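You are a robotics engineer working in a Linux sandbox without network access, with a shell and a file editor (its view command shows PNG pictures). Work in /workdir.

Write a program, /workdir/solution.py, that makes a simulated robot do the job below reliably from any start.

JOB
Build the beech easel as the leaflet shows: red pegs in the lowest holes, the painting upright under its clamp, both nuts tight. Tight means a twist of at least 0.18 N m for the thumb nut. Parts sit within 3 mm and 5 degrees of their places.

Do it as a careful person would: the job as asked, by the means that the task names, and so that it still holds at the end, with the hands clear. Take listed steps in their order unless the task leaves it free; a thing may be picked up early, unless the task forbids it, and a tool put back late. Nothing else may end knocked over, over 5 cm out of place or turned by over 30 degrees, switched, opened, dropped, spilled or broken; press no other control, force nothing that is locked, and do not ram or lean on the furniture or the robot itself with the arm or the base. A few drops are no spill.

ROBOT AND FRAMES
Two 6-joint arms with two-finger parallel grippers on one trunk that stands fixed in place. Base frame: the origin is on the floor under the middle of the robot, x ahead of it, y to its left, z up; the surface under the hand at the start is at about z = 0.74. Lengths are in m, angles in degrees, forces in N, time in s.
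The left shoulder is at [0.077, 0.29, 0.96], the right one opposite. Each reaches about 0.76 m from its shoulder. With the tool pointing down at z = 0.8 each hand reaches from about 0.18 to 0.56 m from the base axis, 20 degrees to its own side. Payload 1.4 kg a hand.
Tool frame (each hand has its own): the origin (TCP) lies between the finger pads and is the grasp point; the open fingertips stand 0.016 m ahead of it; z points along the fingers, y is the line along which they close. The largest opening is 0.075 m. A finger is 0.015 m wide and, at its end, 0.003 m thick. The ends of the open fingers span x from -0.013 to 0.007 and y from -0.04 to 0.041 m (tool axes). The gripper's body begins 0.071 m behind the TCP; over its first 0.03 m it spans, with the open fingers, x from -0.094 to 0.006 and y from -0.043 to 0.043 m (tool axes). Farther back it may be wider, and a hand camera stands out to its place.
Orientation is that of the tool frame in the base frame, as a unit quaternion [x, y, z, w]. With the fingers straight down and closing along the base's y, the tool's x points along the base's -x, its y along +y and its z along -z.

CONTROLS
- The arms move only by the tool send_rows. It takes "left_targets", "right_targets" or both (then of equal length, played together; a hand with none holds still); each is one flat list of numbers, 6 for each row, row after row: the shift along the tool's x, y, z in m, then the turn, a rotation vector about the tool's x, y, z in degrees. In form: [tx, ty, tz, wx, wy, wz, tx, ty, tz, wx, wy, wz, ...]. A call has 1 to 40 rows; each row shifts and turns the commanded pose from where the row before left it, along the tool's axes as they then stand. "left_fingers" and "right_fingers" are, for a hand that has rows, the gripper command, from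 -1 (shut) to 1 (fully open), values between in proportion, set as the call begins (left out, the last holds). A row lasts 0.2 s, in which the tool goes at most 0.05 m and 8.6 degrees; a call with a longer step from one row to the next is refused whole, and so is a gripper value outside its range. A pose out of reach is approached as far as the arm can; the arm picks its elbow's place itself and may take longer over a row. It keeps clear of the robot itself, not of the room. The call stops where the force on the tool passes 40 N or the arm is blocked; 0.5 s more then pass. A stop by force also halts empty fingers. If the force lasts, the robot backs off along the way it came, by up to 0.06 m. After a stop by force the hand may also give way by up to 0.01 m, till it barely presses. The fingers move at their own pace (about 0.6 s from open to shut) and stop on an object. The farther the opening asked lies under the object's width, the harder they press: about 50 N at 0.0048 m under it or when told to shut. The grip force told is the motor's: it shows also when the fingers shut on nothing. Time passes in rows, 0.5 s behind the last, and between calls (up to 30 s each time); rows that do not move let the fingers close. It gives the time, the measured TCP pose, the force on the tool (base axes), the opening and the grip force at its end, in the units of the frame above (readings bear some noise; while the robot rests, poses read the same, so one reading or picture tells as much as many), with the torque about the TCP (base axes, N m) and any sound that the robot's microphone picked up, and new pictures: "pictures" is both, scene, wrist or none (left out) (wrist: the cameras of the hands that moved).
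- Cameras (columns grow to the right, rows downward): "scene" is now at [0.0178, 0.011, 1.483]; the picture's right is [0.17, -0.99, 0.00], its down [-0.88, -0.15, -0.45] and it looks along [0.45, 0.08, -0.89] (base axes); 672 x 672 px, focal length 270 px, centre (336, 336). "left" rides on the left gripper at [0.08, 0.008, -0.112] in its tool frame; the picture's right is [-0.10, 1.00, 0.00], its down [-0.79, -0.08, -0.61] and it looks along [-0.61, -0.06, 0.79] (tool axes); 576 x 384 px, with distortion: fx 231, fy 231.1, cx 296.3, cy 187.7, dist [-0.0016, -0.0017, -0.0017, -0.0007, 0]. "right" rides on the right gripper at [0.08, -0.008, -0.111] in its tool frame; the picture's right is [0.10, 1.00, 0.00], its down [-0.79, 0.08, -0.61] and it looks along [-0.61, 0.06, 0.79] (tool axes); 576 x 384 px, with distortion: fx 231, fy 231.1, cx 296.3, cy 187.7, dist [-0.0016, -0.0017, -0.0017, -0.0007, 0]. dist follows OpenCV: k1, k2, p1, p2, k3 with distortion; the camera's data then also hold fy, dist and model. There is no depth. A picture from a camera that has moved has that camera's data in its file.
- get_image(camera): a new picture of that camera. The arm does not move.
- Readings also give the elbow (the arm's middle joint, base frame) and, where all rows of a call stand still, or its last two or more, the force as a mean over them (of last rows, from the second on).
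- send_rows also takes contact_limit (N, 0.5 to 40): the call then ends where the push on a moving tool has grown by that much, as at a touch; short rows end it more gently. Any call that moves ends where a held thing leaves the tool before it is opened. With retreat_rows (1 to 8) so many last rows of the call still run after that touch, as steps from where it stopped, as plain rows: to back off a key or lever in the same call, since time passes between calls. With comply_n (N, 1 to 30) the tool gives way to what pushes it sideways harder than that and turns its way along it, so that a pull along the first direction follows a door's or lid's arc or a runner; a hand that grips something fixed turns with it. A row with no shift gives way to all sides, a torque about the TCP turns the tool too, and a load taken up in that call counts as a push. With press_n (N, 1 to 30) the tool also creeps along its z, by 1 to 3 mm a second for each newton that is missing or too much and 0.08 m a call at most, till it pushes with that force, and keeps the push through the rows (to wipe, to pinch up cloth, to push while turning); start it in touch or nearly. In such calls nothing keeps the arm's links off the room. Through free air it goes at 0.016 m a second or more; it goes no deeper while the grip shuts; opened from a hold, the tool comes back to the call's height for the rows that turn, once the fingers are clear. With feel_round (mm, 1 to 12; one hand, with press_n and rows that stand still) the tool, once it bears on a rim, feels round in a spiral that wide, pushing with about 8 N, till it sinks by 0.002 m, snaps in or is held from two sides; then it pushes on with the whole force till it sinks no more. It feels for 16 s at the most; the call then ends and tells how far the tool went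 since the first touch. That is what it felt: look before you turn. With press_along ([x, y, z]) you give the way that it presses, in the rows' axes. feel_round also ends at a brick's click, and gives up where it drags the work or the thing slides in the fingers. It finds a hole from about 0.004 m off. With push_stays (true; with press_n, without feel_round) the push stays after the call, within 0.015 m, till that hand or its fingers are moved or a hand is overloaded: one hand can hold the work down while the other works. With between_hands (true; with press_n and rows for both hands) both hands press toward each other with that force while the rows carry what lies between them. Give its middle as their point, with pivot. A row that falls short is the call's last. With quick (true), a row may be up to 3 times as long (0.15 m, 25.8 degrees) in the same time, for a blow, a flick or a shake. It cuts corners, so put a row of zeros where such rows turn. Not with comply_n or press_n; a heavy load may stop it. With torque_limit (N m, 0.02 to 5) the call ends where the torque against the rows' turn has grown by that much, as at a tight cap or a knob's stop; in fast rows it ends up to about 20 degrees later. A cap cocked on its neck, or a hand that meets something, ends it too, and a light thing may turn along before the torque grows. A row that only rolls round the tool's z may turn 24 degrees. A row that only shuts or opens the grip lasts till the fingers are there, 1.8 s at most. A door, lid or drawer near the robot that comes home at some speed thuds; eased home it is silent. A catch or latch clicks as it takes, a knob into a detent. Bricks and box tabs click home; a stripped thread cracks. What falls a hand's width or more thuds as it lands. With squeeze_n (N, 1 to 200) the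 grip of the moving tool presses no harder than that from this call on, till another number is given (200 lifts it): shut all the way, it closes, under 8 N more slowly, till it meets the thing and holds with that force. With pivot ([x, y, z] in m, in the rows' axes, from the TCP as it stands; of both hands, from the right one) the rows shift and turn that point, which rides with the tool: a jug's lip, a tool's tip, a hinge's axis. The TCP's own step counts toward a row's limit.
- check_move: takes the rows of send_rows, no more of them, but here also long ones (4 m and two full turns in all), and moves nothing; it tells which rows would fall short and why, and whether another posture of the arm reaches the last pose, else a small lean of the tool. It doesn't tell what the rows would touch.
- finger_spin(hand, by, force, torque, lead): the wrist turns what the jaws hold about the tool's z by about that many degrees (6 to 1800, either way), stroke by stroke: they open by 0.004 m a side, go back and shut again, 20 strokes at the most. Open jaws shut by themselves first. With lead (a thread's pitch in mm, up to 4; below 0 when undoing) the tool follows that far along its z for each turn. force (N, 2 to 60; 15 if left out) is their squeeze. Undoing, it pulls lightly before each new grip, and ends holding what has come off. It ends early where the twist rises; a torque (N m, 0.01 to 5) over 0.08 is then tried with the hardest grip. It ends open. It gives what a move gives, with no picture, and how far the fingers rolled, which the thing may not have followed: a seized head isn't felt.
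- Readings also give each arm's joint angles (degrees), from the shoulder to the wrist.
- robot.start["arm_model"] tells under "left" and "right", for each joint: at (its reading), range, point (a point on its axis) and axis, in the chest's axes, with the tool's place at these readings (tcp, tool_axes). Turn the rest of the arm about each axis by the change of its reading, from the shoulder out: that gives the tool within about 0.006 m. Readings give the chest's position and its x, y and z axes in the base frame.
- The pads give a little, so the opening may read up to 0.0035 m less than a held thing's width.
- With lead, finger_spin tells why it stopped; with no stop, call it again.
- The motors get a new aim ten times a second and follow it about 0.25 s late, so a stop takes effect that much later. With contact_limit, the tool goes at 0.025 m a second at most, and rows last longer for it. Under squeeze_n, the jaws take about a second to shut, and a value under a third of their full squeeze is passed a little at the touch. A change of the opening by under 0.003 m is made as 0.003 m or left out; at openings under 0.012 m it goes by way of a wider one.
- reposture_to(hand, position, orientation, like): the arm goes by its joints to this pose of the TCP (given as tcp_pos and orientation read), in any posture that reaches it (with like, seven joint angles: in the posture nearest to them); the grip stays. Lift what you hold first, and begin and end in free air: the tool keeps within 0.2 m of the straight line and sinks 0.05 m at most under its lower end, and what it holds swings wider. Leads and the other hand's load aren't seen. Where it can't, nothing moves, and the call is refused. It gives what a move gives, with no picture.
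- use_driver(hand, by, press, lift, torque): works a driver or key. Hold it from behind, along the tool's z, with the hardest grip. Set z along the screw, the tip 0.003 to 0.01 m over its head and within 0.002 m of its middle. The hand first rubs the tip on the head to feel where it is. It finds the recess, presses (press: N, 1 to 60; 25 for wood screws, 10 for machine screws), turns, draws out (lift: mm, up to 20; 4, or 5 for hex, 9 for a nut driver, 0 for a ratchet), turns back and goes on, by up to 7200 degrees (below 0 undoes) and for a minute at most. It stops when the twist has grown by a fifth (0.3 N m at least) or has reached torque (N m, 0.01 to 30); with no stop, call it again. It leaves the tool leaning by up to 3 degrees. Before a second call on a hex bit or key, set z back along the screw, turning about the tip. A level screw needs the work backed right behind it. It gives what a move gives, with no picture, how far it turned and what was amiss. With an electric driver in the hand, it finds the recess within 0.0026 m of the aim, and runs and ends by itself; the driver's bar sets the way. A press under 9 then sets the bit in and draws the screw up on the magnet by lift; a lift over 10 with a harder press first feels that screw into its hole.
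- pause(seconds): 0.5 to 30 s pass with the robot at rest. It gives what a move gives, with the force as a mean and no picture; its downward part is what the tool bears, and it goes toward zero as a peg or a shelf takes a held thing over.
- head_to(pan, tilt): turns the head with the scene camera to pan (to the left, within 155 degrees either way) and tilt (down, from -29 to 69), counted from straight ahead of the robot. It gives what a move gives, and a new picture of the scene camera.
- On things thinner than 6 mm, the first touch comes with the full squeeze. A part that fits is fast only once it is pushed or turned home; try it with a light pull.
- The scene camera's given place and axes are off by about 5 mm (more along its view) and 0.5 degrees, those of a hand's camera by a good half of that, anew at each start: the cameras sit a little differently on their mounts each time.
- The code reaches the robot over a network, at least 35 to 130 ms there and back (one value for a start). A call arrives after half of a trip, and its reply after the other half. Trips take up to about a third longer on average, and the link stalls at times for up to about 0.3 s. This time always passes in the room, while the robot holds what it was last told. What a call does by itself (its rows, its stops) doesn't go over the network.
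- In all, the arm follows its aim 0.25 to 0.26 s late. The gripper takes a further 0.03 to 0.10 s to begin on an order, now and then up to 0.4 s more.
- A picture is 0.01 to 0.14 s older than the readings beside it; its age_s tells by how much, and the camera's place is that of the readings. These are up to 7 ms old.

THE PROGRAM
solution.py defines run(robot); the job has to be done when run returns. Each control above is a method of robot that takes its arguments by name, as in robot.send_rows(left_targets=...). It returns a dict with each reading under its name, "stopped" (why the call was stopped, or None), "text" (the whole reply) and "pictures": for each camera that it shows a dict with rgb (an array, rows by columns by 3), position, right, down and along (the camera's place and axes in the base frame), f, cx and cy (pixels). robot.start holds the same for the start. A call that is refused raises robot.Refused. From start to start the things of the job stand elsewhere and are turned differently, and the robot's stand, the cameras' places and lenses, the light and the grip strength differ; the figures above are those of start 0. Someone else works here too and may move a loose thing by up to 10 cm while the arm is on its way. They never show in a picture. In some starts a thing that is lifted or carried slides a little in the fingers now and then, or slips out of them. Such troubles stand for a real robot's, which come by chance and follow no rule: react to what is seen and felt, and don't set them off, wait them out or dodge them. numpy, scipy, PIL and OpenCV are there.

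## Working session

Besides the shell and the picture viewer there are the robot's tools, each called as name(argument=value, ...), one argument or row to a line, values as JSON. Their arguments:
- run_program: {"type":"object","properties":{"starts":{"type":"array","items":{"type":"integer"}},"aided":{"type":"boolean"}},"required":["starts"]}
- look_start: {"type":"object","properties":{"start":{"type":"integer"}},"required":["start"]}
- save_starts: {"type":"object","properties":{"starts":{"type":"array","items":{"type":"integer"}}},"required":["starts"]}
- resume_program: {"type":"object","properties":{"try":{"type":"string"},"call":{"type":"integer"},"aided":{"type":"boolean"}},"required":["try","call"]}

Start 0 reads:
time_s: 0.0
left_tcp_pos: [0.3075, 0.1286, 0.9623]
left_orientation: [0.007, 1.0, -0.01, 0.003]
left_wrist_force: [-0.3, 0.3, -1.1]
left_wrist_torque: [-0.01, -0.02, 0.01]
left_opening: 0.075
left_grasp_force: 0.1
left_joint angles: [30.2, 13.8, 0.0, 93.1, 72.3, 89.3, 29.4]
left_elbow: [0.1319, 0.2581, 1.2159]
right_tcp_pos: [0.3065, -0.129, 0.963]
right_orientation: [-0.005, 1.0, 0.008, 0.001]
right_wrist_force: [-0.2, -0.6, 0.1]
right_wrist_torque: [0.01, 0.03, -0.02]
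right_opening: 0.075
right_grasp_force: 0.1
right_joint angles: [30.2, 13.9, 0.0, 92.8, 72.7, 89.3, 29.6]
right_elbow: [0.132, -0.258, 1.2159]
chest position: [-0.0, 0.0001, 0.96]
chest axes: [[1.0, -0.0004, 0.0], [0.0004, 1.0, 0.0], [0.0, 0.0, 1.0]]
head pan, tilt: [9.8, 63.0]
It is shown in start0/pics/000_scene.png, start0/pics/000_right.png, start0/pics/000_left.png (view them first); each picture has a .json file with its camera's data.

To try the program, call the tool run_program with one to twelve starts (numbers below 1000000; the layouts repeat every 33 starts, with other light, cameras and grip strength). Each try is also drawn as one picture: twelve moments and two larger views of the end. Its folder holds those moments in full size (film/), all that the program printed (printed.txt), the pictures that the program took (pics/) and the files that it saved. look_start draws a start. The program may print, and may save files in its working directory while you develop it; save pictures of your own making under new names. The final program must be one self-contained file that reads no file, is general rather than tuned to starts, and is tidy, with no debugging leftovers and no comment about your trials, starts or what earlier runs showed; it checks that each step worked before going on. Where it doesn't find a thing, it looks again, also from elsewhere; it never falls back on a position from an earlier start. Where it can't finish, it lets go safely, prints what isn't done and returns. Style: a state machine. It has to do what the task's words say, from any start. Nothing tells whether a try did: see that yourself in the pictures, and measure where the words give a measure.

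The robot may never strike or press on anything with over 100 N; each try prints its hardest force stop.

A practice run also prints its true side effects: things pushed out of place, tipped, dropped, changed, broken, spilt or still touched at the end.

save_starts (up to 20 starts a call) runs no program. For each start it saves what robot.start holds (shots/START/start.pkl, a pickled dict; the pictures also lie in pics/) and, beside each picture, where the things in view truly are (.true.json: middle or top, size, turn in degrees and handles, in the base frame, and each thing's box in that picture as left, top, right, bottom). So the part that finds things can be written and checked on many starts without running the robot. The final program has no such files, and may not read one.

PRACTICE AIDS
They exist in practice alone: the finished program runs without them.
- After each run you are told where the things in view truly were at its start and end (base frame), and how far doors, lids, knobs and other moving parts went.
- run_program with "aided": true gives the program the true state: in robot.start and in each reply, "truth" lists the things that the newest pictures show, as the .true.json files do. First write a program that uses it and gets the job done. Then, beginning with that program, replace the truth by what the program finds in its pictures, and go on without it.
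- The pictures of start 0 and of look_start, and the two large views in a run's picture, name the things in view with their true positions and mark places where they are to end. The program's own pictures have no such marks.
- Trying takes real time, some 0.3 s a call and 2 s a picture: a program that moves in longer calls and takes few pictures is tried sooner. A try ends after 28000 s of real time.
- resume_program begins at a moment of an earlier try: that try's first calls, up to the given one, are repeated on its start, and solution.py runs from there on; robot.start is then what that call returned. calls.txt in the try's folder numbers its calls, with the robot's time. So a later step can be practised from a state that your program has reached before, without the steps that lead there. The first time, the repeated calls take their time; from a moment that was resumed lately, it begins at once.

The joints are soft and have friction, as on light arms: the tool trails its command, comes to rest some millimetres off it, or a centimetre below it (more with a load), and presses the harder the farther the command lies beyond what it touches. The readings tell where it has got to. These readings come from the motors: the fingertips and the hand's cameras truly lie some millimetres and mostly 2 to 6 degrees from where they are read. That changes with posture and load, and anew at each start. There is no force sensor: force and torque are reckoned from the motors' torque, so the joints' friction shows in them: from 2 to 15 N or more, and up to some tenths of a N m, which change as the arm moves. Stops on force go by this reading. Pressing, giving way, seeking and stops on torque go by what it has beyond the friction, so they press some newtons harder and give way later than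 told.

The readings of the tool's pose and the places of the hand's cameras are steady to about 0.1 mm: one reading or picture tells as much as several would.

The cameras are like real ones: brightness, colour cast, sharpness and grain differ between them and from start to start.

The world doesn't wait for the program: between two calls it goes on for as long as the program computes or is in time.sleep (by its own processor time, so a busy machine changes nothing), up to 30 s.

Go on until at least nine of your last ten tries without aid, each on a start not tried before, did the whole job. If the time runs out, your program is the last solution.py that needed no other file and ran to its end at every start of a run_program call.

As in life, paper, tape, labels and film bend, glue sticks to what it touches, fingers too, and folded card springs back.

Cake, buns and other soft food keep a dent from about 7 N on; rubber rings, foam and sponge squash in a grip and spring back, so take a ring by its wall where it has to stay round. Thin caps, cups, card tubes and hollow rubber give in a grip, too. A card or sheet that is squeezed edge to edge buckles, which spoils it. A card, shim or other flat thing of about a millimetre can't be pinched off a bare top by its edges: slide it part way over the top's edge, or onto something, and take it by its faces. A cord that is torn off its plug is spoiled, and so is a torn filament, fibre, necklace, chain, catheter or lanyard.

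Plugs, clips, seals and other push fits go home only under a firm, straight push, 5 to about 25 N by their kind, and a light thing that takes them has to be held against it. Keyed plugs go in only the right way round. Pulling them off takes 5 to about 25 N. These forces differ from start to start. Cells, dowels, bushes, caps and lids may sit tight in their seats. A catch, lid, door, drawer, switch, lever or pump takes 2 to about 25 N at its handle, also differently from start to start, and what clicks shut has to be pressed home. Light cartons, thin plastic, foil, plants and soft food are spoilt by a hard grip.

```bash
cd /workdir; ls -laR . | head -50; cat start0/pics/*.json; nproc; free -g; python3 -c "import cv2, scipy, numpy; print(cv2.__version__, scipy.__version__, numpy.__version__)"
```

```text
.:
total 16
drwxr-xr-x  4 agent agent 4096 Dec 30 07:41 .
drwxr-xr-x 22 root  root  4096 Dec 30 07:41 ..
drwxr-xr-x  2 agent agent 4096 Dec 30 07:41 pics
drwxr-xr-x  3 agent agent 4096 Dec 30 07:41 start0

./pics:
total 8
drwxr-xr-x 2 agent agent 4096 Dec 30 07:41 .
drwxr-xr-x 4 agent agent 4096 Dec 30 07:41 ..

./start0:
total 12
drwxr-xr-x 3 agent agent 4096 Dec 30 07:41 .
drwxr-xr-x 4 agent agent 4096 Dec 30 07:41 ..
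drwxr-xr-x 2 agent agent 4096 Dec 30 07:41 pics

./start0/pics:
total 1284
drwxr-xr-x 2 agent agent   4096 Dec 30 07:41 .
drwxr-xr-x 3 agent agent   4096 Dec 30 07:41 ..
-rw-r--r-- 1 agent agent    281 Jan  1  1970 000_left.json
-rw-r--r-- 1 agent agent 342146 Jan  1  1970 000_left.png
-rw-r--r-- 1 agent agent    279 Jan  1  1970 000_right.json
-rw-r--r-- 1 agent agent 303837 Jan  1  1970 000_right.png
-rw-r--r-- 1 agent agent    195 Jan  1  1970 000_scene.json
-rw-r--r-- 1 agent agent 641107 Jan  1  1970 000_scene.png
{"position": [0.2273, 0.1392, 1.0722], "right": [0.1103, 0.9938, -0.0165], "down": [0.7815, -0.0764, 0.6192], "along": [0.6141, -0.0812, -0.7851], "f": 231.0, "cx": 296.3, "cy": 187.7, "fy": 231.1, "dist": [-0.0016, -0.0017, -0.0017, -0.0007, 0], "model": "radial", "age_s": 0.037}{"position": [0.2268, -0.1404, 1.0753], "right": [-0.1083, 0.994, 0.0172], "down": [0.7845, 0.0748, 0.6156], "along": [0.6106, 0.0801, -0.7878], "f": 231.0, "cx": 296.3, "cy": 187.7, "fy": 231.1, "dist": [-0.0016, -0.0017, -0.0017, -0.0007, 0], "model": "radial", "age_s": 0.023}{"position": [0.0178, 0.011, 1.483], "right": [0.1694, -0.9855, 0.0], "down": [-0.8782, -0.151, -0.4539], "along": [0.4473, 0.0769, -0.8911], "f": 270.2, "cx": 336.0, "cy": 336.0, "age_s": 0.022}2
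               total        used        free      shared  buff/cache   available
Mem:               3           0           3           0           0           3
Swap:              0           0           0
4.12.0 1.16.1 2.3.5
```

View /workdir/start0/pics/000_scene.png

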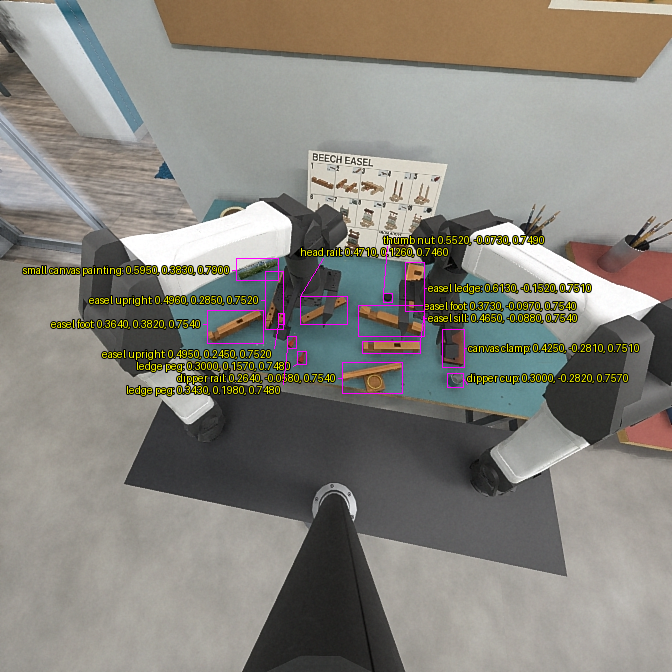

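View /workdir/start0/pics/000_right.png

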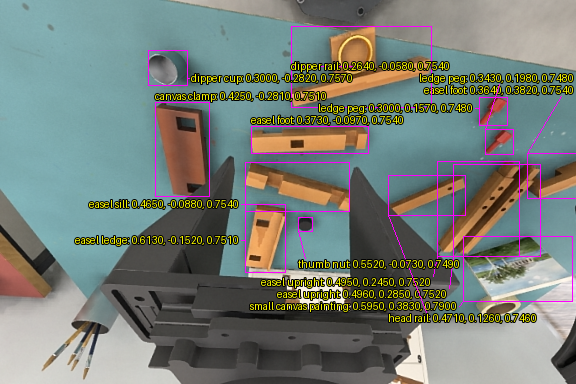

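View /workdir/start0/pics/000_left.png

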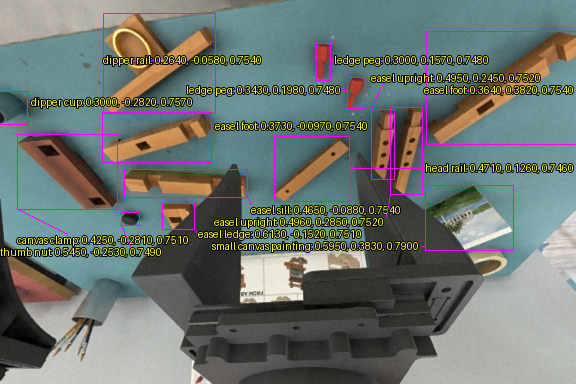

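save_starts(
  starts=[0,1,2,3,4,5,6,7,8,9,10,11,12,13,14,15,16,17,18,19],
)

```text
shots/0: start.pkl, pics/000_scene.true.json, pics/000_right.true.json, pics/000_left.true.json
shots/1: start.pkl, pics/000_scene.true.json, pics/000_right.true.json, pics/000_left.true.json
shots/2: start.pkl, pics/000_scene.true.json, pics/000_right.true.json, pics/000_left.true.json
shots/3: start.pkl, pics/000_scene.true.json, pics/000_right.true.json, pics/000_left.true.json
shots/4: start.pkl, pics/000_scene.true.json, pics/000_right.true.json, pics/000_left.true.json
shots/5: start.pkl, pics/000_scene.true.json, pics/000_right.true.json, pics/000_left.true.json
shots/6: start.pkl, pics/000_scene.true.json, pics/000_right.true.json, pics/000_left.true.json
shots/7: start.pkl, pics/000_scene.true.json, pics/000_right.true.json, pics/000_left.true.json
shots/8: start.pkl, pics/000_scene.true.json, pics/000_right.true.json, pics/000_left.true.json
shots/9: start.pkl, pics/000_scene.true.json, pics/000_right.true.json, pics/000_left.true.json
shots/10: start.pkl, pics/000_scene.true.json, pics/000_right.true.json, pics/000_left.true.json
shots/11: start.pkl, pics/000_scene.true.json, pics/000_right.true.json, pics/000_left.true.json
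shots/12: start.pkl, pics/000_scene.true.json, pics/000_right.true.json, pics/000_left.true.json
shots/13: start.pkl, pics/000_scene.true.json, pics/000_right.true.json, pics/000_left.true.json
shots/14: start.pkl, pics/000_scene.true.json, pics/000_right.true.json, pics/000_left.true.json
shots/15: start.pkl, pics/000_scene.true.json, pics/000_right.true.json, pics/000_left.true.json
shots/16: start.pkl, pics/000_scene.true.json, pics/000_right.true.json, pics/000_left.true.json
shots/17: start.pkl, pics/000_scene.true.json, pics/000_right.true.json, pics/000_left.true.json
shots/18: start.pkl, pics/000_scene.true.json, pics/000_right.true.json, pics/000_left.true.json
shots/19: start.pkl, pics/000_scene.true.json, pics/000_right.true.json, pics/000_left.true.json
```

look_start(
  start=1,
)

```text
time_s: 0.0
left_tcp_pos: [0.3032, 0.2526, 1.0169]
left_orientation: [0.004, 1.0, -0.006, 0.002]
left_wrist_force: [0.5, -0.2, -0.7]
left_wrist_torque: [0.01, -0.01, -0.01]
left_opening: 0.075
left_grasp_force: 0.0
left_joint angles: [9.0, 4.3, 0.0, 91.8, 83.6, 89.3, 8.5]
left_elbow: [0.0991, 0.294, 1.223]
right_tcp_pos: [0.2687, -0.0343, 0.9635]
right_orientation: [-0.009, 1.0, 0.011, -0.001]
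right_wrist_force: [0.4, 0.2, 0.1]
right_wrist_torque: [0.03, 0.02, 0.0]
right_opening: 0.075
right_grasp_force: 0.1
right_joint angles: [46.1, 20.3, 0.0, 84.3, 74.5, 89.0, 45.0]
right_elbow: [0.137, -0.2189, 1.208]
chest position: [-0.0001, -0.0001, 0.9599]
chest axes: [[1.0, -0.0004, 0.0], [0.0004, 1.0, 0.0], [0.0, 0.0, 1.0]]
head pan, tilt: [4.0, 66.6]
pictures: runs/002_start1/pics/000_scene.png, runs/002_start1/pics/000_right.png, runs/002_start1/pics/000_left.png
```

```bash
cd /workdir; ls shots/0 shots/0/pics; cat shots/0/pics/000_scene.true.json | python3 -m json.tool | head -300; python3 -c "
import pickle
d=pickle.load(open('shots/0/start.pkl','rb'))
for k,v in d.items():
    if k!='pictures': print(k, v)
print({k:{a:(b.shape if hasattr(b,'shape') else b) for a,b in v.items()} for k,v in d['pictures'].items()})
"
```

```text
shots/0:
pics
start.pkl

shots/0/pics:
000_left.json
000_left.png
000_left.true.json
000_right.json
000_right.png
000_right.true.json
000_scene.json
000_scene.png
000_scene.true.json
{
    "time_s": 0.0,
    "things": [
        {
            "name": "easel sill",
            "centre": [
                0.465,
                -0.088,
                0.754
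            ],
            "size": [
                0.2,
                0.028,
                0.028
            ],
            "yaw": 79.0,
            "tilt": 0,
            "foot_top_z": [
                0.74,
                0.768
            ],
            "box": [
                358,
                305,
                424,
                336
            ]
        },
        {
            "name": "easel foot",
            "centre": [
                0.364,
                0.382,
                0.754
            ],
            "size": [
                0.024,
                0.166,
                0.028
            ],
            "yaw": -140.0,
            "tilt": 0,
            "foot_top_z": [
                0.74,
                0.768
            ],
            "box": [
                207,
                310,
                263,
                343
            ]
        },
        {
            "name": "easel foot",
            "centre": [
                0.373,
                -0.097,
                0.754
            ],
            "size": [
                0.024,
                0.166,
                0.028
            ],
            "yaw": -171.0,
            "tilt": 0,
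            "foot_top_z": [
                0.74,
                0.768
            ],
            "box": [
                362,
                341,
                420,
                353
            ]
        },
        {
            "name": "dipper rail",
            "centre": [
                0.264,
                -0.058,
                0.754
            ],
            "size": [
                0.17,
                0.062,
                0.028
            ],
            "yaw": -69.0,
            "tilt": 0,
            "foot_top_z": [
                0.74,
                0.768
            ],
            "box": [
                342,
                362,
                402,
                393
            ]
        },
        {
            "name": "dipper cup",
            "centre": [
                0.3,
                -0.282,
                0.757
            ],
            "size": [
                0.032,
                0.032,
                0.034
            ],
            "yaw": -91.0,
            "tilt": 0,
            "foot_top_z": [
                0.74,
                0.774
            ],
            "box": [
                447,
                373,
                463,
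                387
            ]
        },
        {
            "name": "easel upright",
            "centre": [
                0.495,
                0.245,
                0.752
            ],
            "size": [
                0.018,
                0.024,
                0.243
            ],
            "yaw": -91.0,
            "tilt": 90,
            "foot_top_z": [
                0.74,
                0.764
            ],
            "box": [
                278,
                313,
                284,
                324
            ]
        },
        {
            "name": "ledge peg",
            "centre": [
                0.3,
                0.157,
                0.748
            ],
            "size": [
                0.016,
                0.016,
                0.038
            ],
            "yaw": -100.0,
            "tilt": 90,
            "foot_top_z": [
                0.74,
                0.756
            ],
            "box": [
                297,
                351,
                306,
                364
            ]
        },
        {
            "name": "easel upright",
            "centre": [
                0.496,
                0.285,
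                0.752
            ],
            "size": [
                0.018,
                0.024,
                0.243
            ],
            "yaw": -90.0,
            "tilt": 90,
            "foot_top_z": [
                0.74,
                0.764
            ],
            "box": [
                265,
                271,
                283,
                329
            ]
        },
        {
            "name": "ledge peg",
            "centre": [
                0.343,
                0.198,
                0.748
            ],
            "size": [
                0.016,
                0.016,
                0.038
            ],
            "yaw": -107.0,
            "tilt": 90,
            "foot_top_z": [
                0.74,
                0.756
            ],
            "box": [
                287,
                336,
                296,
                348
            ]
        },
        {
            "name": "easel ledge",
            "centre": [
                0.613,
                -0.152,
                0.751
            ],
            "size": [
                0.18,
                0.056,
                0.023
            ],
            "yaw": 174.0,
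            "tilt": 0,
            "foot_top_z": [
                0.74,
                0.763
            ],
            "box": [
                405,
                262,
                424,
                311
            ]
        },
        {
            "name": "small canvas painting",
            "centre": [
                0.595,
                0.383,
                0.79
            ],
            "size": [
                0.14,
                0.016,
                0.1
            ],
            "yaw": -51.0,
            "tilt": 0,
            "foot_top_z": [
                0.74,
                0.84
            ],
            "box": [
                236,
                258,
                278,
                280
            ]
        },
        {
            "name": "canvas clamp",
            "centre": [
                0.425,
                -0.281,
                0.751
            ],
            "size": [
                0.148,
                0.056,
                0.022
            ],
            "yaw": -1.0,
            "tilt": 0,
            "foot_top_z": [
                0.74,
                0.762
            ],
            "box": [
                442,
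                329,
                464,
stopped None
text time_s: 0.0
left_tcp_pos: [0.3075, 0.1286, 0.9623]
left_orientation: [0.007, 1.0, -0.01, 0.003]
left_wrist_force: [-0.3, 0.3, -1.1]
left_wrist_torque: [-0.01, -0.02, 0.01]
left_opening: 0.075
left_grasp_force: 0.1
left_joint angles: [30.2, 13.8, 0.0, 93.1, 72.3, 89.3, 29.4]
left_elbow: [0.1319, 0.2581, 1.2159]
right_tcp_pos: [0.3065, -0.129, 0.963]
right_orientation: [-0.005, 1.0, 0.008, 0.001]
right_wrist_force: [-0.2, -0.6, 0.1]
right_wrist_torque: [0.01, 0.03, -0.02]
right_opening: 0.075
right_grasp_force: 0.1
right_joint angles: [30.2, 13.9, 0.0, 92.8, 72.7, 89.3, 29.6]
right_elbow: [0.132, -0.258, 1.2159]
chest position: [-0.0, 0.0001, 0.96]
chest axes: [[1.0, -0.0004, 0.0], [0.0004, 1.0, 0.0], [0.0, 0.0, 1.0]]
head pan, tilt: [9.8, 63.0]
time_s 0.0
left_tcp_pos [0.3075, 0.1286, 0.9623]
left_orientation [0.007, 1.0, -0.01, 0.003]
left_wrist_force [-0.3, 0.3, -1.1]
left_wrist_torque [-0.01, -0.02, 0.01]
left_opening 0.075
left_grasp_force 0.1
left_joint angles [30.2, 13.8, 0.0, 93.1, 72.3, 89.3, 29.4]
left_elbow [0.1319, 0.2581, 1.2159]
right_tcp_pos [0.3065, -0.129, 0.963]
right_orientation [-0.005, 1.0, 0.008, 0.001]
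right_wrist_force [-0.2, -0.6, 0.1]
right_wrist_torque [0.01, 0.03, -0.02]
right_opening 0.075
right_grasp_force 0.1
right_joint angles [30.2, 13.9, 0.0, 92.8, 72.7, 89.3, 29.6]
right_elbow [0.132, -0.258, 1.2159]
chest position [-0.0, 0.0001, 0.96]
chest axes [[1.0, -0.0004, 0.0], [0.0004, 1.0, 0.0], [0.0, 0.0, 1.0]]
head pan, tilt [9.8, 63.0]
arm_model {'left': {'at': [30.19, 13.76, 0.0, 93.07, 72.3, 89.27, 29.44], 'range': [[-148.0, 173.0], [-88.0, 118.0], [0.0, 0.0], [2.0, 175.0], [-88.0, 88.0], [2.0, 178.0], [-118.0, 118.0]], 'point': [[0.06, 0.3, -0.0409], [0.0773, 0.2899, 0.0], [0.0773, 0.2899, 0.0], [0.1315, 0.2583, 0.2564], [0.3493, 0.1317, 0.2429], [0.3844, 0.1113, 0.1695], [0.3505, 0.1305, 0.1336]], 'axis': [[0.0, 0.0, -1.0], [0.5029, 0.8643, 0.0], [0.0, 0.0, 0.0], [0.5029, 0.8643, 0.0], [0.5029, 0.8643, 0.0], [0.8642, -0.5029, 0.0152], [-0.0067, 0.0187, 0.9998]], 'slides': [False, False, False, False, False, False, False], 'tcp': [0.3074, 0.1286, 0.0023], 'tool_axes': [[-0.9999, 0.0131, -0.007], [0.0133, 0.9997, -0.0186], [0.0067, -0.0187, -0.9998]]}, 'right': {'at': [30.23, 13.87, 0.0, 92.85, 72.69, 89.28, 29.63], 'range': [[-148.0, 173.0], [-88.0, 118.0], [0.0, 0.0], [2.0, 175.0], [-88.0, 88.0], [2.0, 178.0], [-118.0, 118.0]], 'point': [[0.06, -0.3, -0.0409], [0.0773, -0.2899, 0.0], [0.0773, -0.2899, 0.0], [0.132, -0.258, 0.2563], [0.3496, -0.1312, 0.2433], [0.3844, -0.111, 0.1697], [0.3504, -0.1303, 0.134]], 'axis': [[0.0, 0.0, 1.0], [-0.5035, 0.864, 0.0], [0.0, 0.0, 0.0], [-0.5035, 0.864, 0.0], [-0.5035, 0.864, 0.0], [-0.864, -0.5034, -0.0102], [0.0024, 0.016, -0.9999]], 'slides': [False, False, False, False, False, False, False], 'tcp': [0.3067, -0.1287, 0.0029], 'tool_axes': [[-0.9999, -0.0105, -0.0026], [-0.0105, 0.9998, 0.016], [0.0024, 0.016, -0.9999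]]}}
{'scene': {'position': (3,), 'right': (3,), 'down': (3,), 'along': (3,), 'f': 270.2, 'cx': 336.0, 'cy': 336.0, 'age_s': 0.022, 'rgb': (672, 672, 3)}, 'right': {'position': (3,), 'right': (3,), 'down': (3,), 'along': (3,), 'f': 231.0, 'cx': 296.3, 'cy': 187.7, 'fy': 231.1, 'dist': (5,), 'model': 'radial', 'age_s': 0.023, 'rgb': (384, 576, 3)}, 'left': {'position': (3,), 'right': (3,), 'down': (3,), 'along': (3,), 'f': 231.0, 'cx': 296.3, 'cy': 187.7, 'fy': 231.1, 'dist': (5,), 'model': 'radial', 'age_s': 0.037, 'rgb': (384, 576, 3)}}
```

View /workdir/runs/002_start1/pics/000_scene.png

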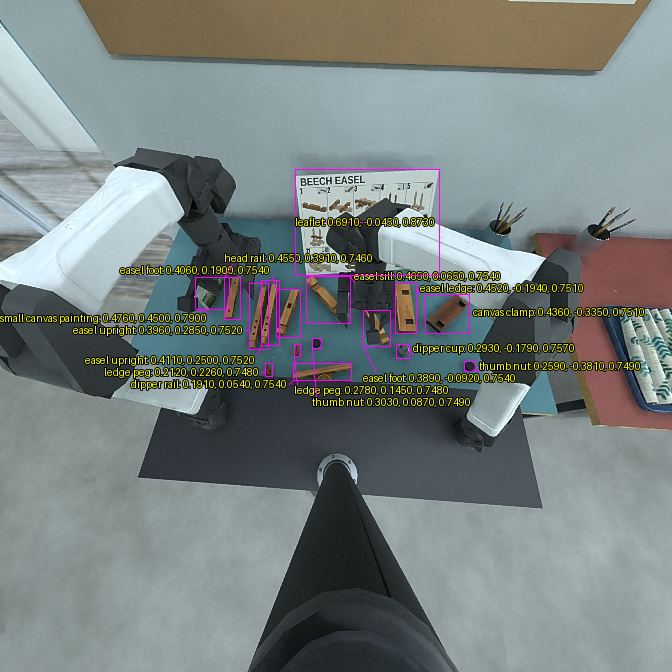

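```bash
cd /workdir; cat > truth_tab.py <<'EOF'
import json,sys,glob
for s in map(int,sys.argv[1:]):
    seen={}
    for c in ['scene','left','right']:
        d=json.load(open(f'shots/{s}/pics/000_{c}.true.json'))
        for t in d['things']:
            seen[(t['name'],tuple(t['centre']))]=t
        extra={k:v for k,v in d.items() if k not in('things','time_s')}
        if extra: print(extra)
    print('start',s)
    for k,t in sorted(seen.items()):
        print('  ',{a:b for a,b in t.items() if a!='box'})
EOF
python3 truth_tab.py 0 1 2
```

```text
start 0
   {'name': 'canvas clamp', 'centre': [0.425, -0.281, 0.751], 'size': [0.148, 0.056, 0.022], 'yaw': -1.0, 'tilt': 0, 'foot_top_z': [0.74, 0.762]}
   {'name': 'dipper cup', 'centre': [0.3, -0.282, 0.757], 'size': [0.032, 0.032, 0.034], 'yaw': -91.0, 'tilt': 0, 'foot_top_z': [0.74, 0.774]}
   {'name': 'dipper rail', 'centre': [0.264, -0.058, 0.754], 'size': [0.17, 0.062, 0.028], 'yaw': -69.0, 'tilt': 0, 'foot_top_z': [0.74, 0.768]}
   {'name': 'easel foot', 'centre': [0.364, 0.382, 0.754], 'size': [0.024, 0.166, 0.028], 'yaw': -140.0, 'tilt': 0, 'foot_top_z': [0.74, 0.768]}
   {'name': 'easel foot', 'centre': [0.373, -0.097, 0.754], 'size': [0.024, 0.166, 0.028], 'yaw': -171.0, 'tilt': 0, 'foot_top_z': [0.74, 0.768]}
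   {'name': 'easel ledge', 'centre': [0.613, -0.152, 0.751], 'size': [0.18, 0.056, 0.023], 'yaw': 174.0, 'tilt': 0, 'foot_top_z': [0.74, 0.763]}
   {'name': 'easel sill', 'centre': [0.465, -0.088, 0.754], 'size': [0.2, 0.028, 0.028], 'yaw': 79.0, 'tilt': 0, 'foot_top_z': [0.74, 0.768]}
   {'name': 'easel upright', 'centre': [0.495, 0.245, 0.752], 'size': [0.018, 0.024, 0.243], 'yaw': -91.0, 'tilt': 90, 'foot_top_z': [0.74, 0.764]}
   {'name': 'easel upright', 'centre': [0.496, 0.285, 0.752], 'size': [0.018, 0.024, 0.243], 'yaw': -90.0, 'tilt': 90, 'foot_top_z': [0.74, 0.764]}
   {'name': 'head rail', 'centre': [0.471, 0.126, 0.746], 'size': [0.16, 0.024, 0.012], 'yaw': 130.0, 'tilt': 0, 'foot_top_z': [0.74, 0.752]}
   {'name': 'ledge peg', 'centre': [0.3, 0.157, 0.748], 'size': [0.016, 0.016, 0.038], 'yaw': -100.0, 'tilt': 90, 'foot_top_z': [0.74, 0.756]}
   {'name': 'ledge peg', 'centre': [0.343, 0.198, 0.748], 'size': [0.016, 0.016, 0.038], 'yaw': -107.0, 'tilt': 90, 'foot_top_z': [0.74, 0.756]}
   {'name': 'small canvas painting', 'centre': [0.595, 0.383, 0.79], 'size': [0.14, 0.016, 0.1], 'yaw': -51.0, 'tilt': 0, 'foot_top_z': [0.74, 0.84]}
   {'name': 'thumb nut', 'centre': [0.545, -0.253, 0.749], 'size': [0.028, 0.028, 0.019], 'yaw': -137.0, 'tilt': 0, 'foot_top_z': [0.74, 0.759]}
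   {'name': 'thumb nut', 'centre': [0.552, -0.073, 0.749], 'size': [0.028, 0.028, 0.019], 'yaw': -55.0, 'tilt': 0, 'foot_top_z': [0.74, 0.759]}
start 1
   {'name': 'canvas clamp', 'centre': [0.436, -0.335, 0.751], 'size': [0.148, 0.056, 0.022], 'yaw': 136.0, 'tilt': 0, 'foot_top_z': [0.74, 0.762]}
   {'name': 'dipper cup', 'centre': [0.293, -0.179, 0.757], 'size': [0.032, 0.032, 0.034], 'yaw': 167.0, 'tilt': 0, 'foot_top_z': [0.74, 0.774]}
   {'name': 'dipper rail', 'centre': [0.191, 0.054, 0.754], 'size': [0.17, 0.062, 0.028], 'yaw': -76.0, 'tilt': 0, 'foot_top_z': [0.74, 0.768]}
   {'name': 'easel foot', 'centre': [0.389, -0.092, 0.754], 'size': [0.024, 0.166, 0.028], 'yaw': -63.0, 'tilt': 0, 'foot_top_z': [0.74, 0.768]}
   {'name': 'easel foot', 'centre': [0.406, 0.19, 0.754], 'size': [0.024, 0.166, 0.028], 'yaw': -100.0, 'tilt': 0, 'foot_top_z': [0.74, 0.768]}
   {'name': 'easel ledge', 'centre': [0.452, -0.194, 0.751], 'size': [0.18, 0.056, 0.023], 'yaw': -176.0, 'tilt': 0, 'foot_top_z': [0.74, 0.763]}
   {'name': 'easel sill', 'centre': [0.465, 0.065, 0.754], 'size': [0.2, 0.028, 0.028], 'yaw': 43.0, 'tilt': 0, 'foot_top_z': [0.74, 0.768]}
   {'name': 'easel upright', 'centre': [0.396, 0.285, 0.752], 'size': [0.018, 0.024, 0.243], 'yaw': -90.0, 'tilt': 90, 'foot_top_z': [0.74, 0.764]}
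   {'name': 'easel upright', 'centre': [0.411, 0.25, 0.752], 'size': [0.018, 0.024, 0.243], 'yaw': -90.0, 'tilt': 90, 'foot_top_z': [0.74, 0.764]}
   {'name': 'head rail', 'centre': [0.455, 0.391, 0.746], 'size': [0.16, 0.024, 0.012], 'yaw': 4.0, 'tilt': 0, 'foot_top_z': [0.74, 0.752]}
   {'name': 'leaflet', 'centre': [0.691, -0.045, 0.873], 'size': [0.42, 0.193, 0.265], 'yaw': -82.0, 'tilt': 0, 'foot_top_z': [0.74, 1.005]}
   {'name': 'ledge peg', 'centre': [0.212, 0.226, 0.748], 'size': [0.016, 0.016, 0.038], 'yaw': -68.0, 'tilt': 90, 'foot_top_z': [0.74, 0.756]}
   {'name': 'ledge peg', 'centre': [0.278, 0.145, 0.748], 'size': [0.016, 0.016, 0.038], 'yaw': -90.0, 'tilt': 90, 'foot_top_z': [0.74, 0.756]}
   {'name': 'small canvas painting', 'centre': [0.476, 0.45, 0.79], 'size': [0.14, 0.016, 0.1], 'yaw': -14.0, 'tilt': 0, 'foot_top_z': [0.74, 0.84]}
   {'name': 'thumb nut', 'centre': [0.259, -0.381, 0.749], 'size': [0.028, 0.028, 0.019], 'yaw': 100.0, 'tilt': 0, 'foot_top_z': [0.74, 0.759]}
   {'name': 'thumb nut', 'centre': [0.303, 0.087, 0.749], 'size': [0.028, 0.028, 0.019], 'yaw': 176.0, 'tilt': 0, 'foot_top_z': [0.74, 0.759]}
start 2
   {'name': 'canvas clamp', 'centre': [0.59, -0.369, 0.751], 'size': [0.148, 0.056, 0.022], 'yaw': 175.0, 'tilt': 0, 'foot_top_z': [0.74, 0.762]}
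   {'name': 'dipper cup', 'centre': [0.473, -0.386, 0.757], 'size': [0.032, 0.032, 0.034], 'yaw': -108.0, 'tilt': 0, 'foot_top_z': [0.74, 0.774]}
   {'name': 'dipper rail', 'centre': [0.415, -0.105, 0.754], 'size': [0.17, 0.062, 0.028], 'yaw': -83.0, 'tilt': 0, 'foot_top_z': [0.74, 0.768]}
   {'name': 'easel foot', 'centre': [0.528, -0.103, 0.754], 'size': [0.024, 0.166, 0.028], 'yaw': -16.0, 'tilt': 0, 'foot_top_z': [0.74, 0.768]}
   {'name': 'easel foot', 'centre': [0.543, 0.064, 0.754], 'size': [0.024, 0.166, 0.028], 'yaw': -77.0, 'tilt': 0, 'foot_top_z': [0.74, 0.768]}
   {'name': 'easel ledge', 'centre': [0.481, -0.257, 0.751], 'size': [0.18, 0.056, 0.023], 'yaw': -169.0, 'tilt': 0, 'foot_top_z': [0.74, 0.763]}
   {'name': 'easel sill', 'centre': [0.667, -0.086, 0.754], 'size': [0.2, 0.028, 0.028], 'yaw': 103.0, 'tilt': 0, 'foot_top_z': [0.74, 0.768]}
   {'name': 'easel upright', 'centre': [0.536, 0.182, 0.752], 'size': [0.018, 0.024, 0.243], 'yaw': -91.0, 'tilt': 90, 'foot_top_z': [0.74, 0.764]}
   {'name': 'easel upright', 'centre': [0.602, 0.128, 0.752], 'size': [0.018, 0.024, 0.243], 'yaw': -87.0, 'tilt': 90, 'foot_top_z': [0.74, 0.764]}
   {'name': 'head rail', 'centre': [0.597, 0.244, 0.746], 'size': [0.16, 0.024, 0.012], 'yaw': -174.0, 'tilt': 0, 'foot_top_z': [0.74, 0.752]}
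   {'name': 'ledge peg', 'centre': [0.394, 0.095, 0.748], 'size': [0.016, 0.016, 0.038], 'yaw': -66.0, 'tilt': 90, 'foot_top_z': [0.74, 0.756]}
   {'name': 'ledge peg', 'centre': [0.407, 0.046, 0.748], 'size': [0.016, 0.016, 0.038], 'yaw': -115.0, 'tilt': 90, 'foot_top_z': [0.74, 0.756]}
   {'name': 'small canvas painting', 'centre': [0.653, 0.321, 0.79], 'size': [0.14, 0.016, 0.1], 'yaw': -17.0, 'tilt': 0, 'foot_top_z': [0.74, 0.84]}
   {'name': 'thumb nut', 'centre': [0.398, -0.365, 0.749], 'size': [0.028, 0.028, 0.019], 'yaw': 171.0, 'tilt': 0, 'foot_top_z': [0.74, 0.759]}
   {'name': 'thumb nut', 'centre': [0.566, -0.456, 0.749], 'size': [0.028, 0.028, 0.019], 'yaw': -68.0, 'tilt': 0, 'foot_top_z': [0.74, 0.759]}
```

save_starts(
  starts=[20,21,22,23,24,25,26,27,28,29,30,31,32],
)

```text
shots/20: start.pkl, pics/000_scene.true.json, pics/000_right.true.json, pics/000_left.true.json
shots/21: start.pkl, pics/000_scene.true.json, pics/000_right.true.json, pics/000_left.true.json
shots/22: start.pkl, pics/000_scene.true.json, pics/000_right.true.json, pics/000_left.true.json
shots/23: start.pkl, pics/000_scene.true.json, pics/000_right.true.json, pics/000_left.true.json
shots/24: start.pkl, pics/000_scene.true.json, pics/000_right.true.json, pics/000_left.true.json
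shots/25: start.pkl, pics/000_scene.true.json, pics/000_right.true.json, pics/000_left.true.json
shots/26: start.pkl, pics/000_scene.true.json, pics/000_right.true.json, pics/000_left.true.json
shots/27: start.pkl, pics/000_scene.true.json, pics/000_right.true.json, pics/000_left.true.json
shots/28: start.pkl, pics/000_scene.true.json, pics/000_right.true.json, pics/000_left.true.json
shots/29: start.pkl, pics/000_scene.true.json, pics/000_right.true.json, pics/000_left.true.json
shots/30: start.pkl, pics/000_scene.true.json, pics/000_right.true.json, pics/000_left.true.json
shots/31: start.pkl, pics/000_scene.true.json, pics/000_right.true.json, pics/000_left.true.json
shots/32: start.pkl, pics/000_scene.true.json, pics/000_right.true.json, pics/000_left.true.json
```

```bash
cd /workdir; cat > lay.py <<'EOF'
import json,sys,glob,numpy as np,cv2
def things(s):
    seen={}
    for c in ['scene','left','right']:
        d=json.load(open(f'shots/{s}/pics/000_{c}.true.json'))
        for t in d['things']:
            seen[(t['name'],tuple(t['centre']))]=t
    return list(seen.values())
if __name__=='__main__':
    tiles=[]
    for s in range(33):
        im=np.full((300,480,3),255,np.uint8)
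        def P(x,y): return (int(240-y*380),int(330-x*380))
        for sh in (0.3,-0.3):
            cv2.circle(im,P(0.06,sh),3,(0,0,0),-1)
            cv2.circle(im,P(0.06,sh),int(0.5*380),(200,200,200),1)
        for t in things(s):
            c=np.array(t['centre'][:2]);sz=t['size'];a=np.radians(t['yaw'])
            sx,sy=sz[0],sz[1]
            if t['tilt']==90: sx,sy=sz[0],sz[2]
            ex=np.array([np.cos(a),np.sin(a)]);ey=np.array([-ex[1],ex[0]])
            pts=[P(*(c+ex*sx/2*i+ey*sy/2*j)) for i,j in((1,1),(1,-1),(-1,-1),(-1,1))]
            col={'ledge peg':(0,0,255),'thumb nut':(0,0,0),'small canvas painting':(0,160,0),'easel foot':(255,0,0),'easel sill':(255,0,255),'canvas clamp':(0,0,120)}.get(t['name'],(0,130,200))
            cv2.polylines(im,[np.array(pts)],True,col,1)
            cv2.line(im,P(*c),P(*(c+ex*0.03)),(0,0,255))
            cv2.putText(im,t['name'].split()[0][:1]+t['name'].split()[-1][:3],P(*c),0,0.35,(0,0,0))
        cv2.putText(im,str(s)+' n=%d'%len(things(s)),(5,15),0,0.5,(0,0,0))
        cv2.rectangle(im,(0,0),(479,299),(0,0,0))
        tiles.append(im)
    tiles+= [tiles[0]*0]*3
    for k in range(3):
        cv2.imwrite(f'/tmp/lay{k}.png',np.vstack([np.hstack(tiles[k*12+i*3:k*12+i*3+3]) for i in range(4)]))
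EOF
python3 lay.py
python3 - <<'EOF'
import sys; sys.path.insert(0,'/workdir')
import os; os.chdir('/workdir')
from lay import *
import collections
d=collections.defaultdict(list)
for s in range(33):
    for t in things(s): d[t['name']].append(t)
for k,v in d.items():
    c=np.array([t['centre'] for t in v]); 
    print(k,len(v),c.min(0),c.max(0),set((tuple(t['size']),t['tilt']) for t in v))
    print('   yaw',sorted(int(t['yaw']) for t in v))
EOF
```

```text
easel sill 33 [ 0.38  -0.255  0.754] [0.684 0.122 0.754] {((0.2, 0.028, 0.028), 0)}
   yaw [-174, -166, -152, -114, -110, -99, -96, -90, -85, -84, -62, -50, -36, -17, -6, -1, -1, 12, 23, 28, 32, 42, 43, 49, 79, 80, 88, 89, 97, 103, 122, 166, 170]
easel foot 66 [ 0.237 -0.49   0.754] [0.667 0.407 0.754] {((0.024, 0.166, 0.028), 0)}
   yaw [-178, -176, -172, -171, -161, -159, -156, -140, -124, -110, -107, -104, -103, -102, -100, -100, -97, -93, -92, -92, -91, -90, -90, -90, -90, -89, -88, -87, -86, -85, -81, -77, -71, -63, -54, -48, -30, -27, -16, -12, 0, 2, 3, 11, 12, 34, 63, 71, 73, 78, 82, 85, 86, 90, 91, 96, 100, 102, 102, 103, 111, 114, 134, 145, 173, 174]
dipper rail 33 [ 0.191 -0.217  0.754] [0.529 0.067 0.754] {((0.17, 0.062, 0.028), 0)}
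   yaw [-175, -111, -106, -100, -98, -94, -94, -94, -87, -87, -83, -80, -79, -78, -76, -69, -22, -3, 20, 24, 44, 63, 72, 85, 85, 99, 101, 105, 134, 170, 170, 179, 180]
dipper cup 33 [ 0.255 -0.469  0.757] [0.609 0.097 0.757] {((0.032, 0.032, 0.034), 0)}
   yaw [-177, -159, -149, -133, -132, -132, -125, -114, -111, -108, -97, -95, -91, -88, -83, -64, -63, -44, -39, -23, 13, 71, 88, 100, 102, 136, 141, 142, 151, 164, 167, 171, 177]
easel upright 66 [0.367 0.027 0.752] [0.614 0.318 0.752] {((0.018, 0.024, 0.243), 90)}
   yaw [-107, -105, -103, -99, -98, -96, -96, -94, -94, -94, -93, -92, -92, -92, -92, -92, -92, -91, -91, -91, -91, -91, -91, -90, -90, -90, -90, -90, -90, -90, -90, -90, -89, -89, -89, -89, -89, -89, -89, -89, -88, -88, -88, -88, -88, -87, -87, -87, -87, -87, -87, -86, -86, -86, -85, -83, -82, -81, -80, -80, -79, -76, -74, -73, -72, -65]
ledge peg 66 [ 0.212 -0.079  0.748] [0.453 0.268 0.748] {((0.016, 0.016, 0.038), 90)}
   yaw [-127, -124, -123, -123, -121, -120, -118, -115, -113, -113, -112, -112, -111, -107, -104, -104, -103, -102, -101, -100, -100, -100, -100, -99, -97, -97, -94, -93, -92, -90, -90, -86, -86, -86, -83, -83, -82, -81, -79, -78, -77, -76, -75, -75, -74, -74, -74, -73, -73, -73, -71, -71, -71, -70, -70, -69, -68, -68, -67, -66, -66, -66, -64, -62, -61, -60]
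easel ledge 33 [ 0.287 -0.44   0.751] [0.706 0.033 0.751] {((0.18, 0.056, 0.023), 0)}
   yaw [-176, -171, -169, -92, -90, -78, -69, -24, -14, -10, -6, -6, -4, -2, -2, -2, -1, 0, 0, 0, 0, 5, 19, 20, 22, 87, 102, 148, 166, 171, 174, 176, 178]
small canvas painting 33 [0.331 0.219 0.79 ] [0.691 0.45  0.79 ] {((0.14, 0.016, 0.1), 0)}
   yaw [-62, -61, -51, -43, -36, -35, -35, -25, -25, -22, -21, -21, -20, -17, -17, -17, -16, -14, -14, -13, -8, -6, -6, -3, -2, -2, 2, 2, 3, 3, 6, 7, 10]
canvas clamp 33 [ 0.291 -0.507  0.751] [ 0.699 -0.03   0.751] {((0.148, 0.056, 0.022), 0)}
   yaw [-180, -171, -161, -135, -122, -119, -111, -109, -106, -98, -93, -93, -63, -57, -29, -4, -3, -1, 1, 9, 17, 24, 25, 28, 71, 131, 136, 140, 143, 154, 155, 168, 175]
head rail 33 [0.256 0.126 0.746] [0.597 0.497 0.746] {((0.16, 0.024, 0.012), 0)}
   yaw [-177, -174, -173, -171, -169, -133, -114, -104, -71, -71, -43, -11, -8, -7, -6, -4, -3, -2, -2, 1, 2, 3, 4, 8, 9, 20, 20, 67, 79, 110, 125, 130, 162]
thumb nut 65 [ 0.188 -0.569  0.749] [0.667 0.087 0.749] {((0.028, 0.028, 0.019), 0)}
   yaw [-172, -158, -153, -137, -137, -136, -119, -115, -106, -103, -101, -99, -93, -92, -90, -89, -87, -82, -68, -62, -59, -56, -56, -55, -53, -47, -47, -43, -41, -36, -33, -32, -27, -4, -2, -1, 2, 10, 50, 50, 59, 61, 63, 64, 72, 100, 105, 108, 109, 114, 119, 128, 139, 139, 144, 153, 154, 158, 164, 171, 171, 173, 176, 178, 179]
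leaflet 5 [ 0.691 -0.17   0.873] [ 0.778 -0.043  0.873] {((0.42, 0.193, 0.265), 0)}
   yaw [-93, -91, -90, -88, -82]
```

View /tmp/lay0.png

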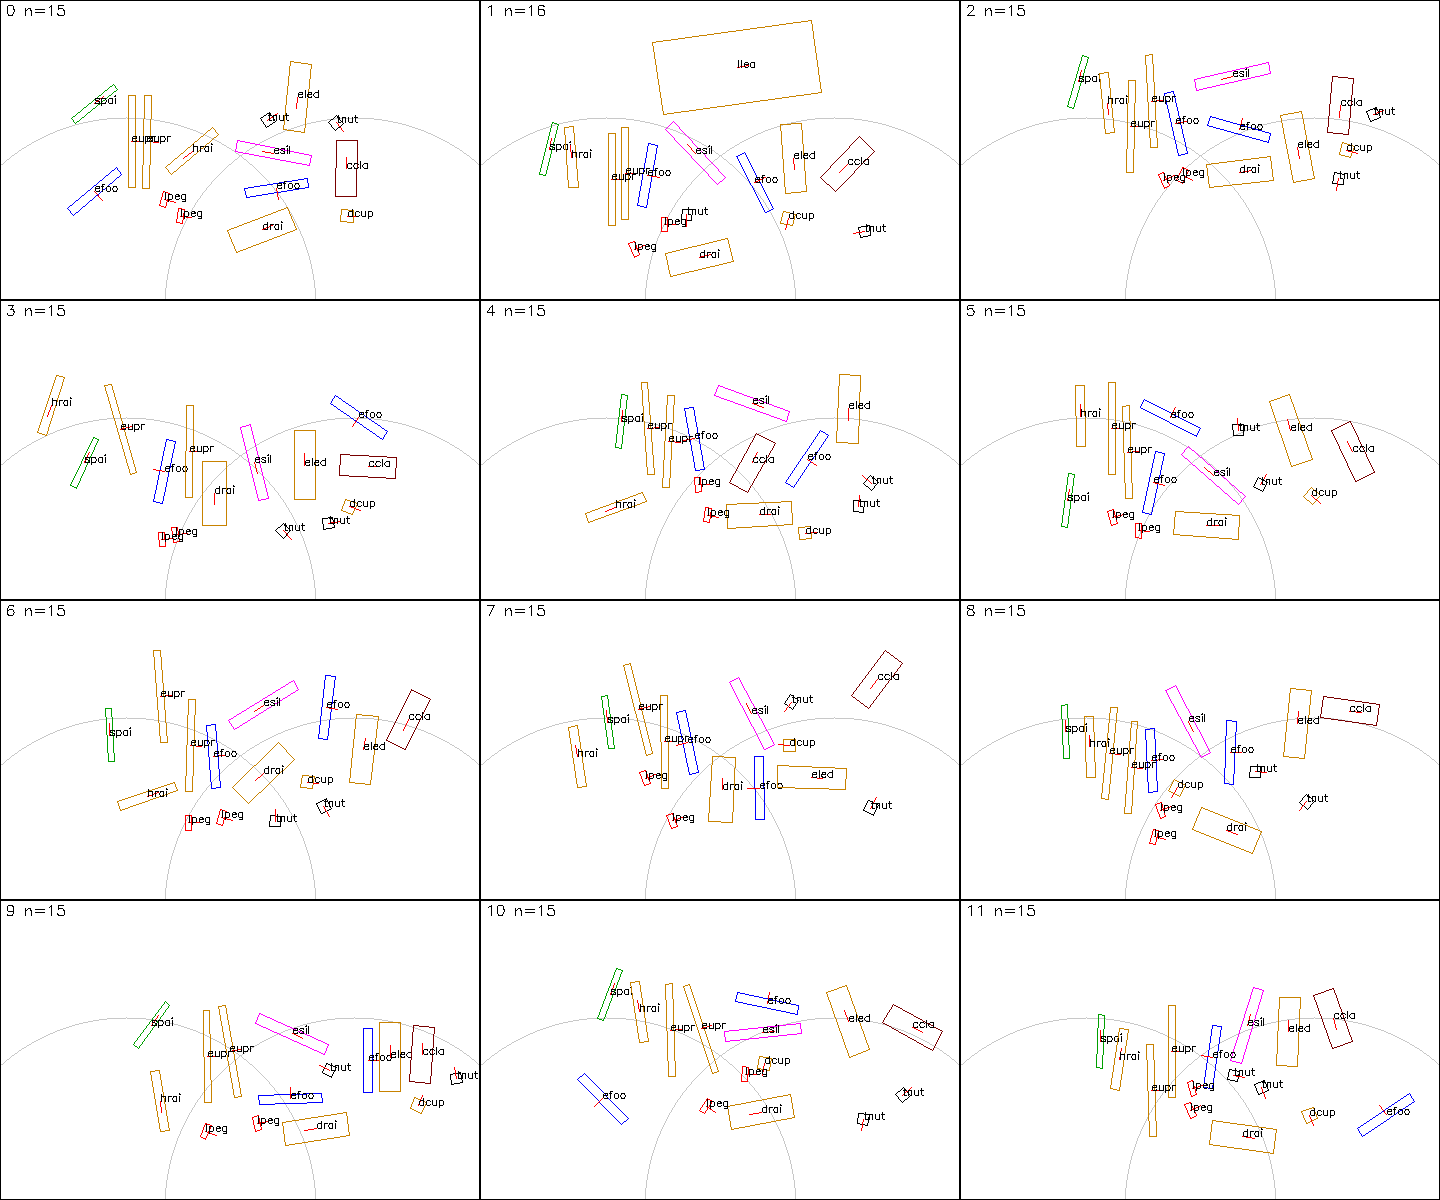

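```bash
mkdir -p /workdir/dev; cd /workdir; cat > dev/base0.py <<'EOF'
import numpy as np, cv2, pickle, time
from scipy.spatial.transform import Rotation as Rot
np.set_printoptions(precision=4,suppress=True,linewidth=160)
def RV(v): return Rot.from_rotvec(np.radians(v)).as_matrix()
DOWN=np.diag([-1.,1,-1])
class Bot:
    def __init__(s,robot):
        s.r=robot; s.last=robot.start; s.log=[]
    def pose(s,h):
        return np.array(s.last[h+'_tcp_pos']),Rot.from_quat(s.last[h+'_orientation']).as_matrix()
    def rows(s,p0,R0,p1,R1,step=0.04,ang=8):
        w=Rot.from_matrix(R0.T@R1).as_rotvec()
        n=int(max(1,np.ceil(np.linalg.norm(p1-p0)/step),np.ceil(np.degrees(np.linalg.norm(w))/ang)))
        out=[];R=R0
        for i in range(n):
            out+=list(R.T@(p1-p0)/n)+list(np.degrees(w)/n)
            R=R@Rot.from_rotvec(w/n).as_matrix()
        return [float(v) for v in out]
    def go(s,h,p,R,step=0.04,**kw):
        p0,R0=s.pose(h)
        rows=s.rows(p0,R0,np.array(p,float),R,step)
        s.last=s.r.send_rows(**{h+'_targets':rows},**kw)
        p1,R1=s.pose(h)
        print(h,'go',np.array(p),'err',(p1-p)*1000,np.degrees(Rot.from_matrix(R1@R.T).as_rotvec()),s.last['stopped'],s.last[h+'_joint angles'],s.last[h+'_wrist_force'])
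        return s.last
EOF
cat dev/base0.py > solution.py; cat >> solution.py <<'EOF'
def run(robot):
    b=Bot(robot)
    print(robot.start.get('truth'))
    r=b.go('left',[0.25,0.45,1.05],RV([0,0,30])@DOWN)
    print(r['text'])
    b.go('right',[0.25,-0.45,1.05],RV([0,0,-30])@DOWN)
    robot.head_to(pan=0,tilt=50)
    b.go('right',[0.45,-0.15,1.03],RV([0,-45,0])@DOWN,pictures='wrist')
    b.go('right',[0.58,-0.05,1.05],RV([0,-45,0])@DOWN,pictures='wrist')
    for z in (1.04,0.97,0.92):
      for y in (0.08,-0.02,-0.12,-0.2):
        b.go('right',[0.62,y,z],RV([0,-55,0])@DOWN,pictures='wrist')
EOF
```

```text
(no output)
```

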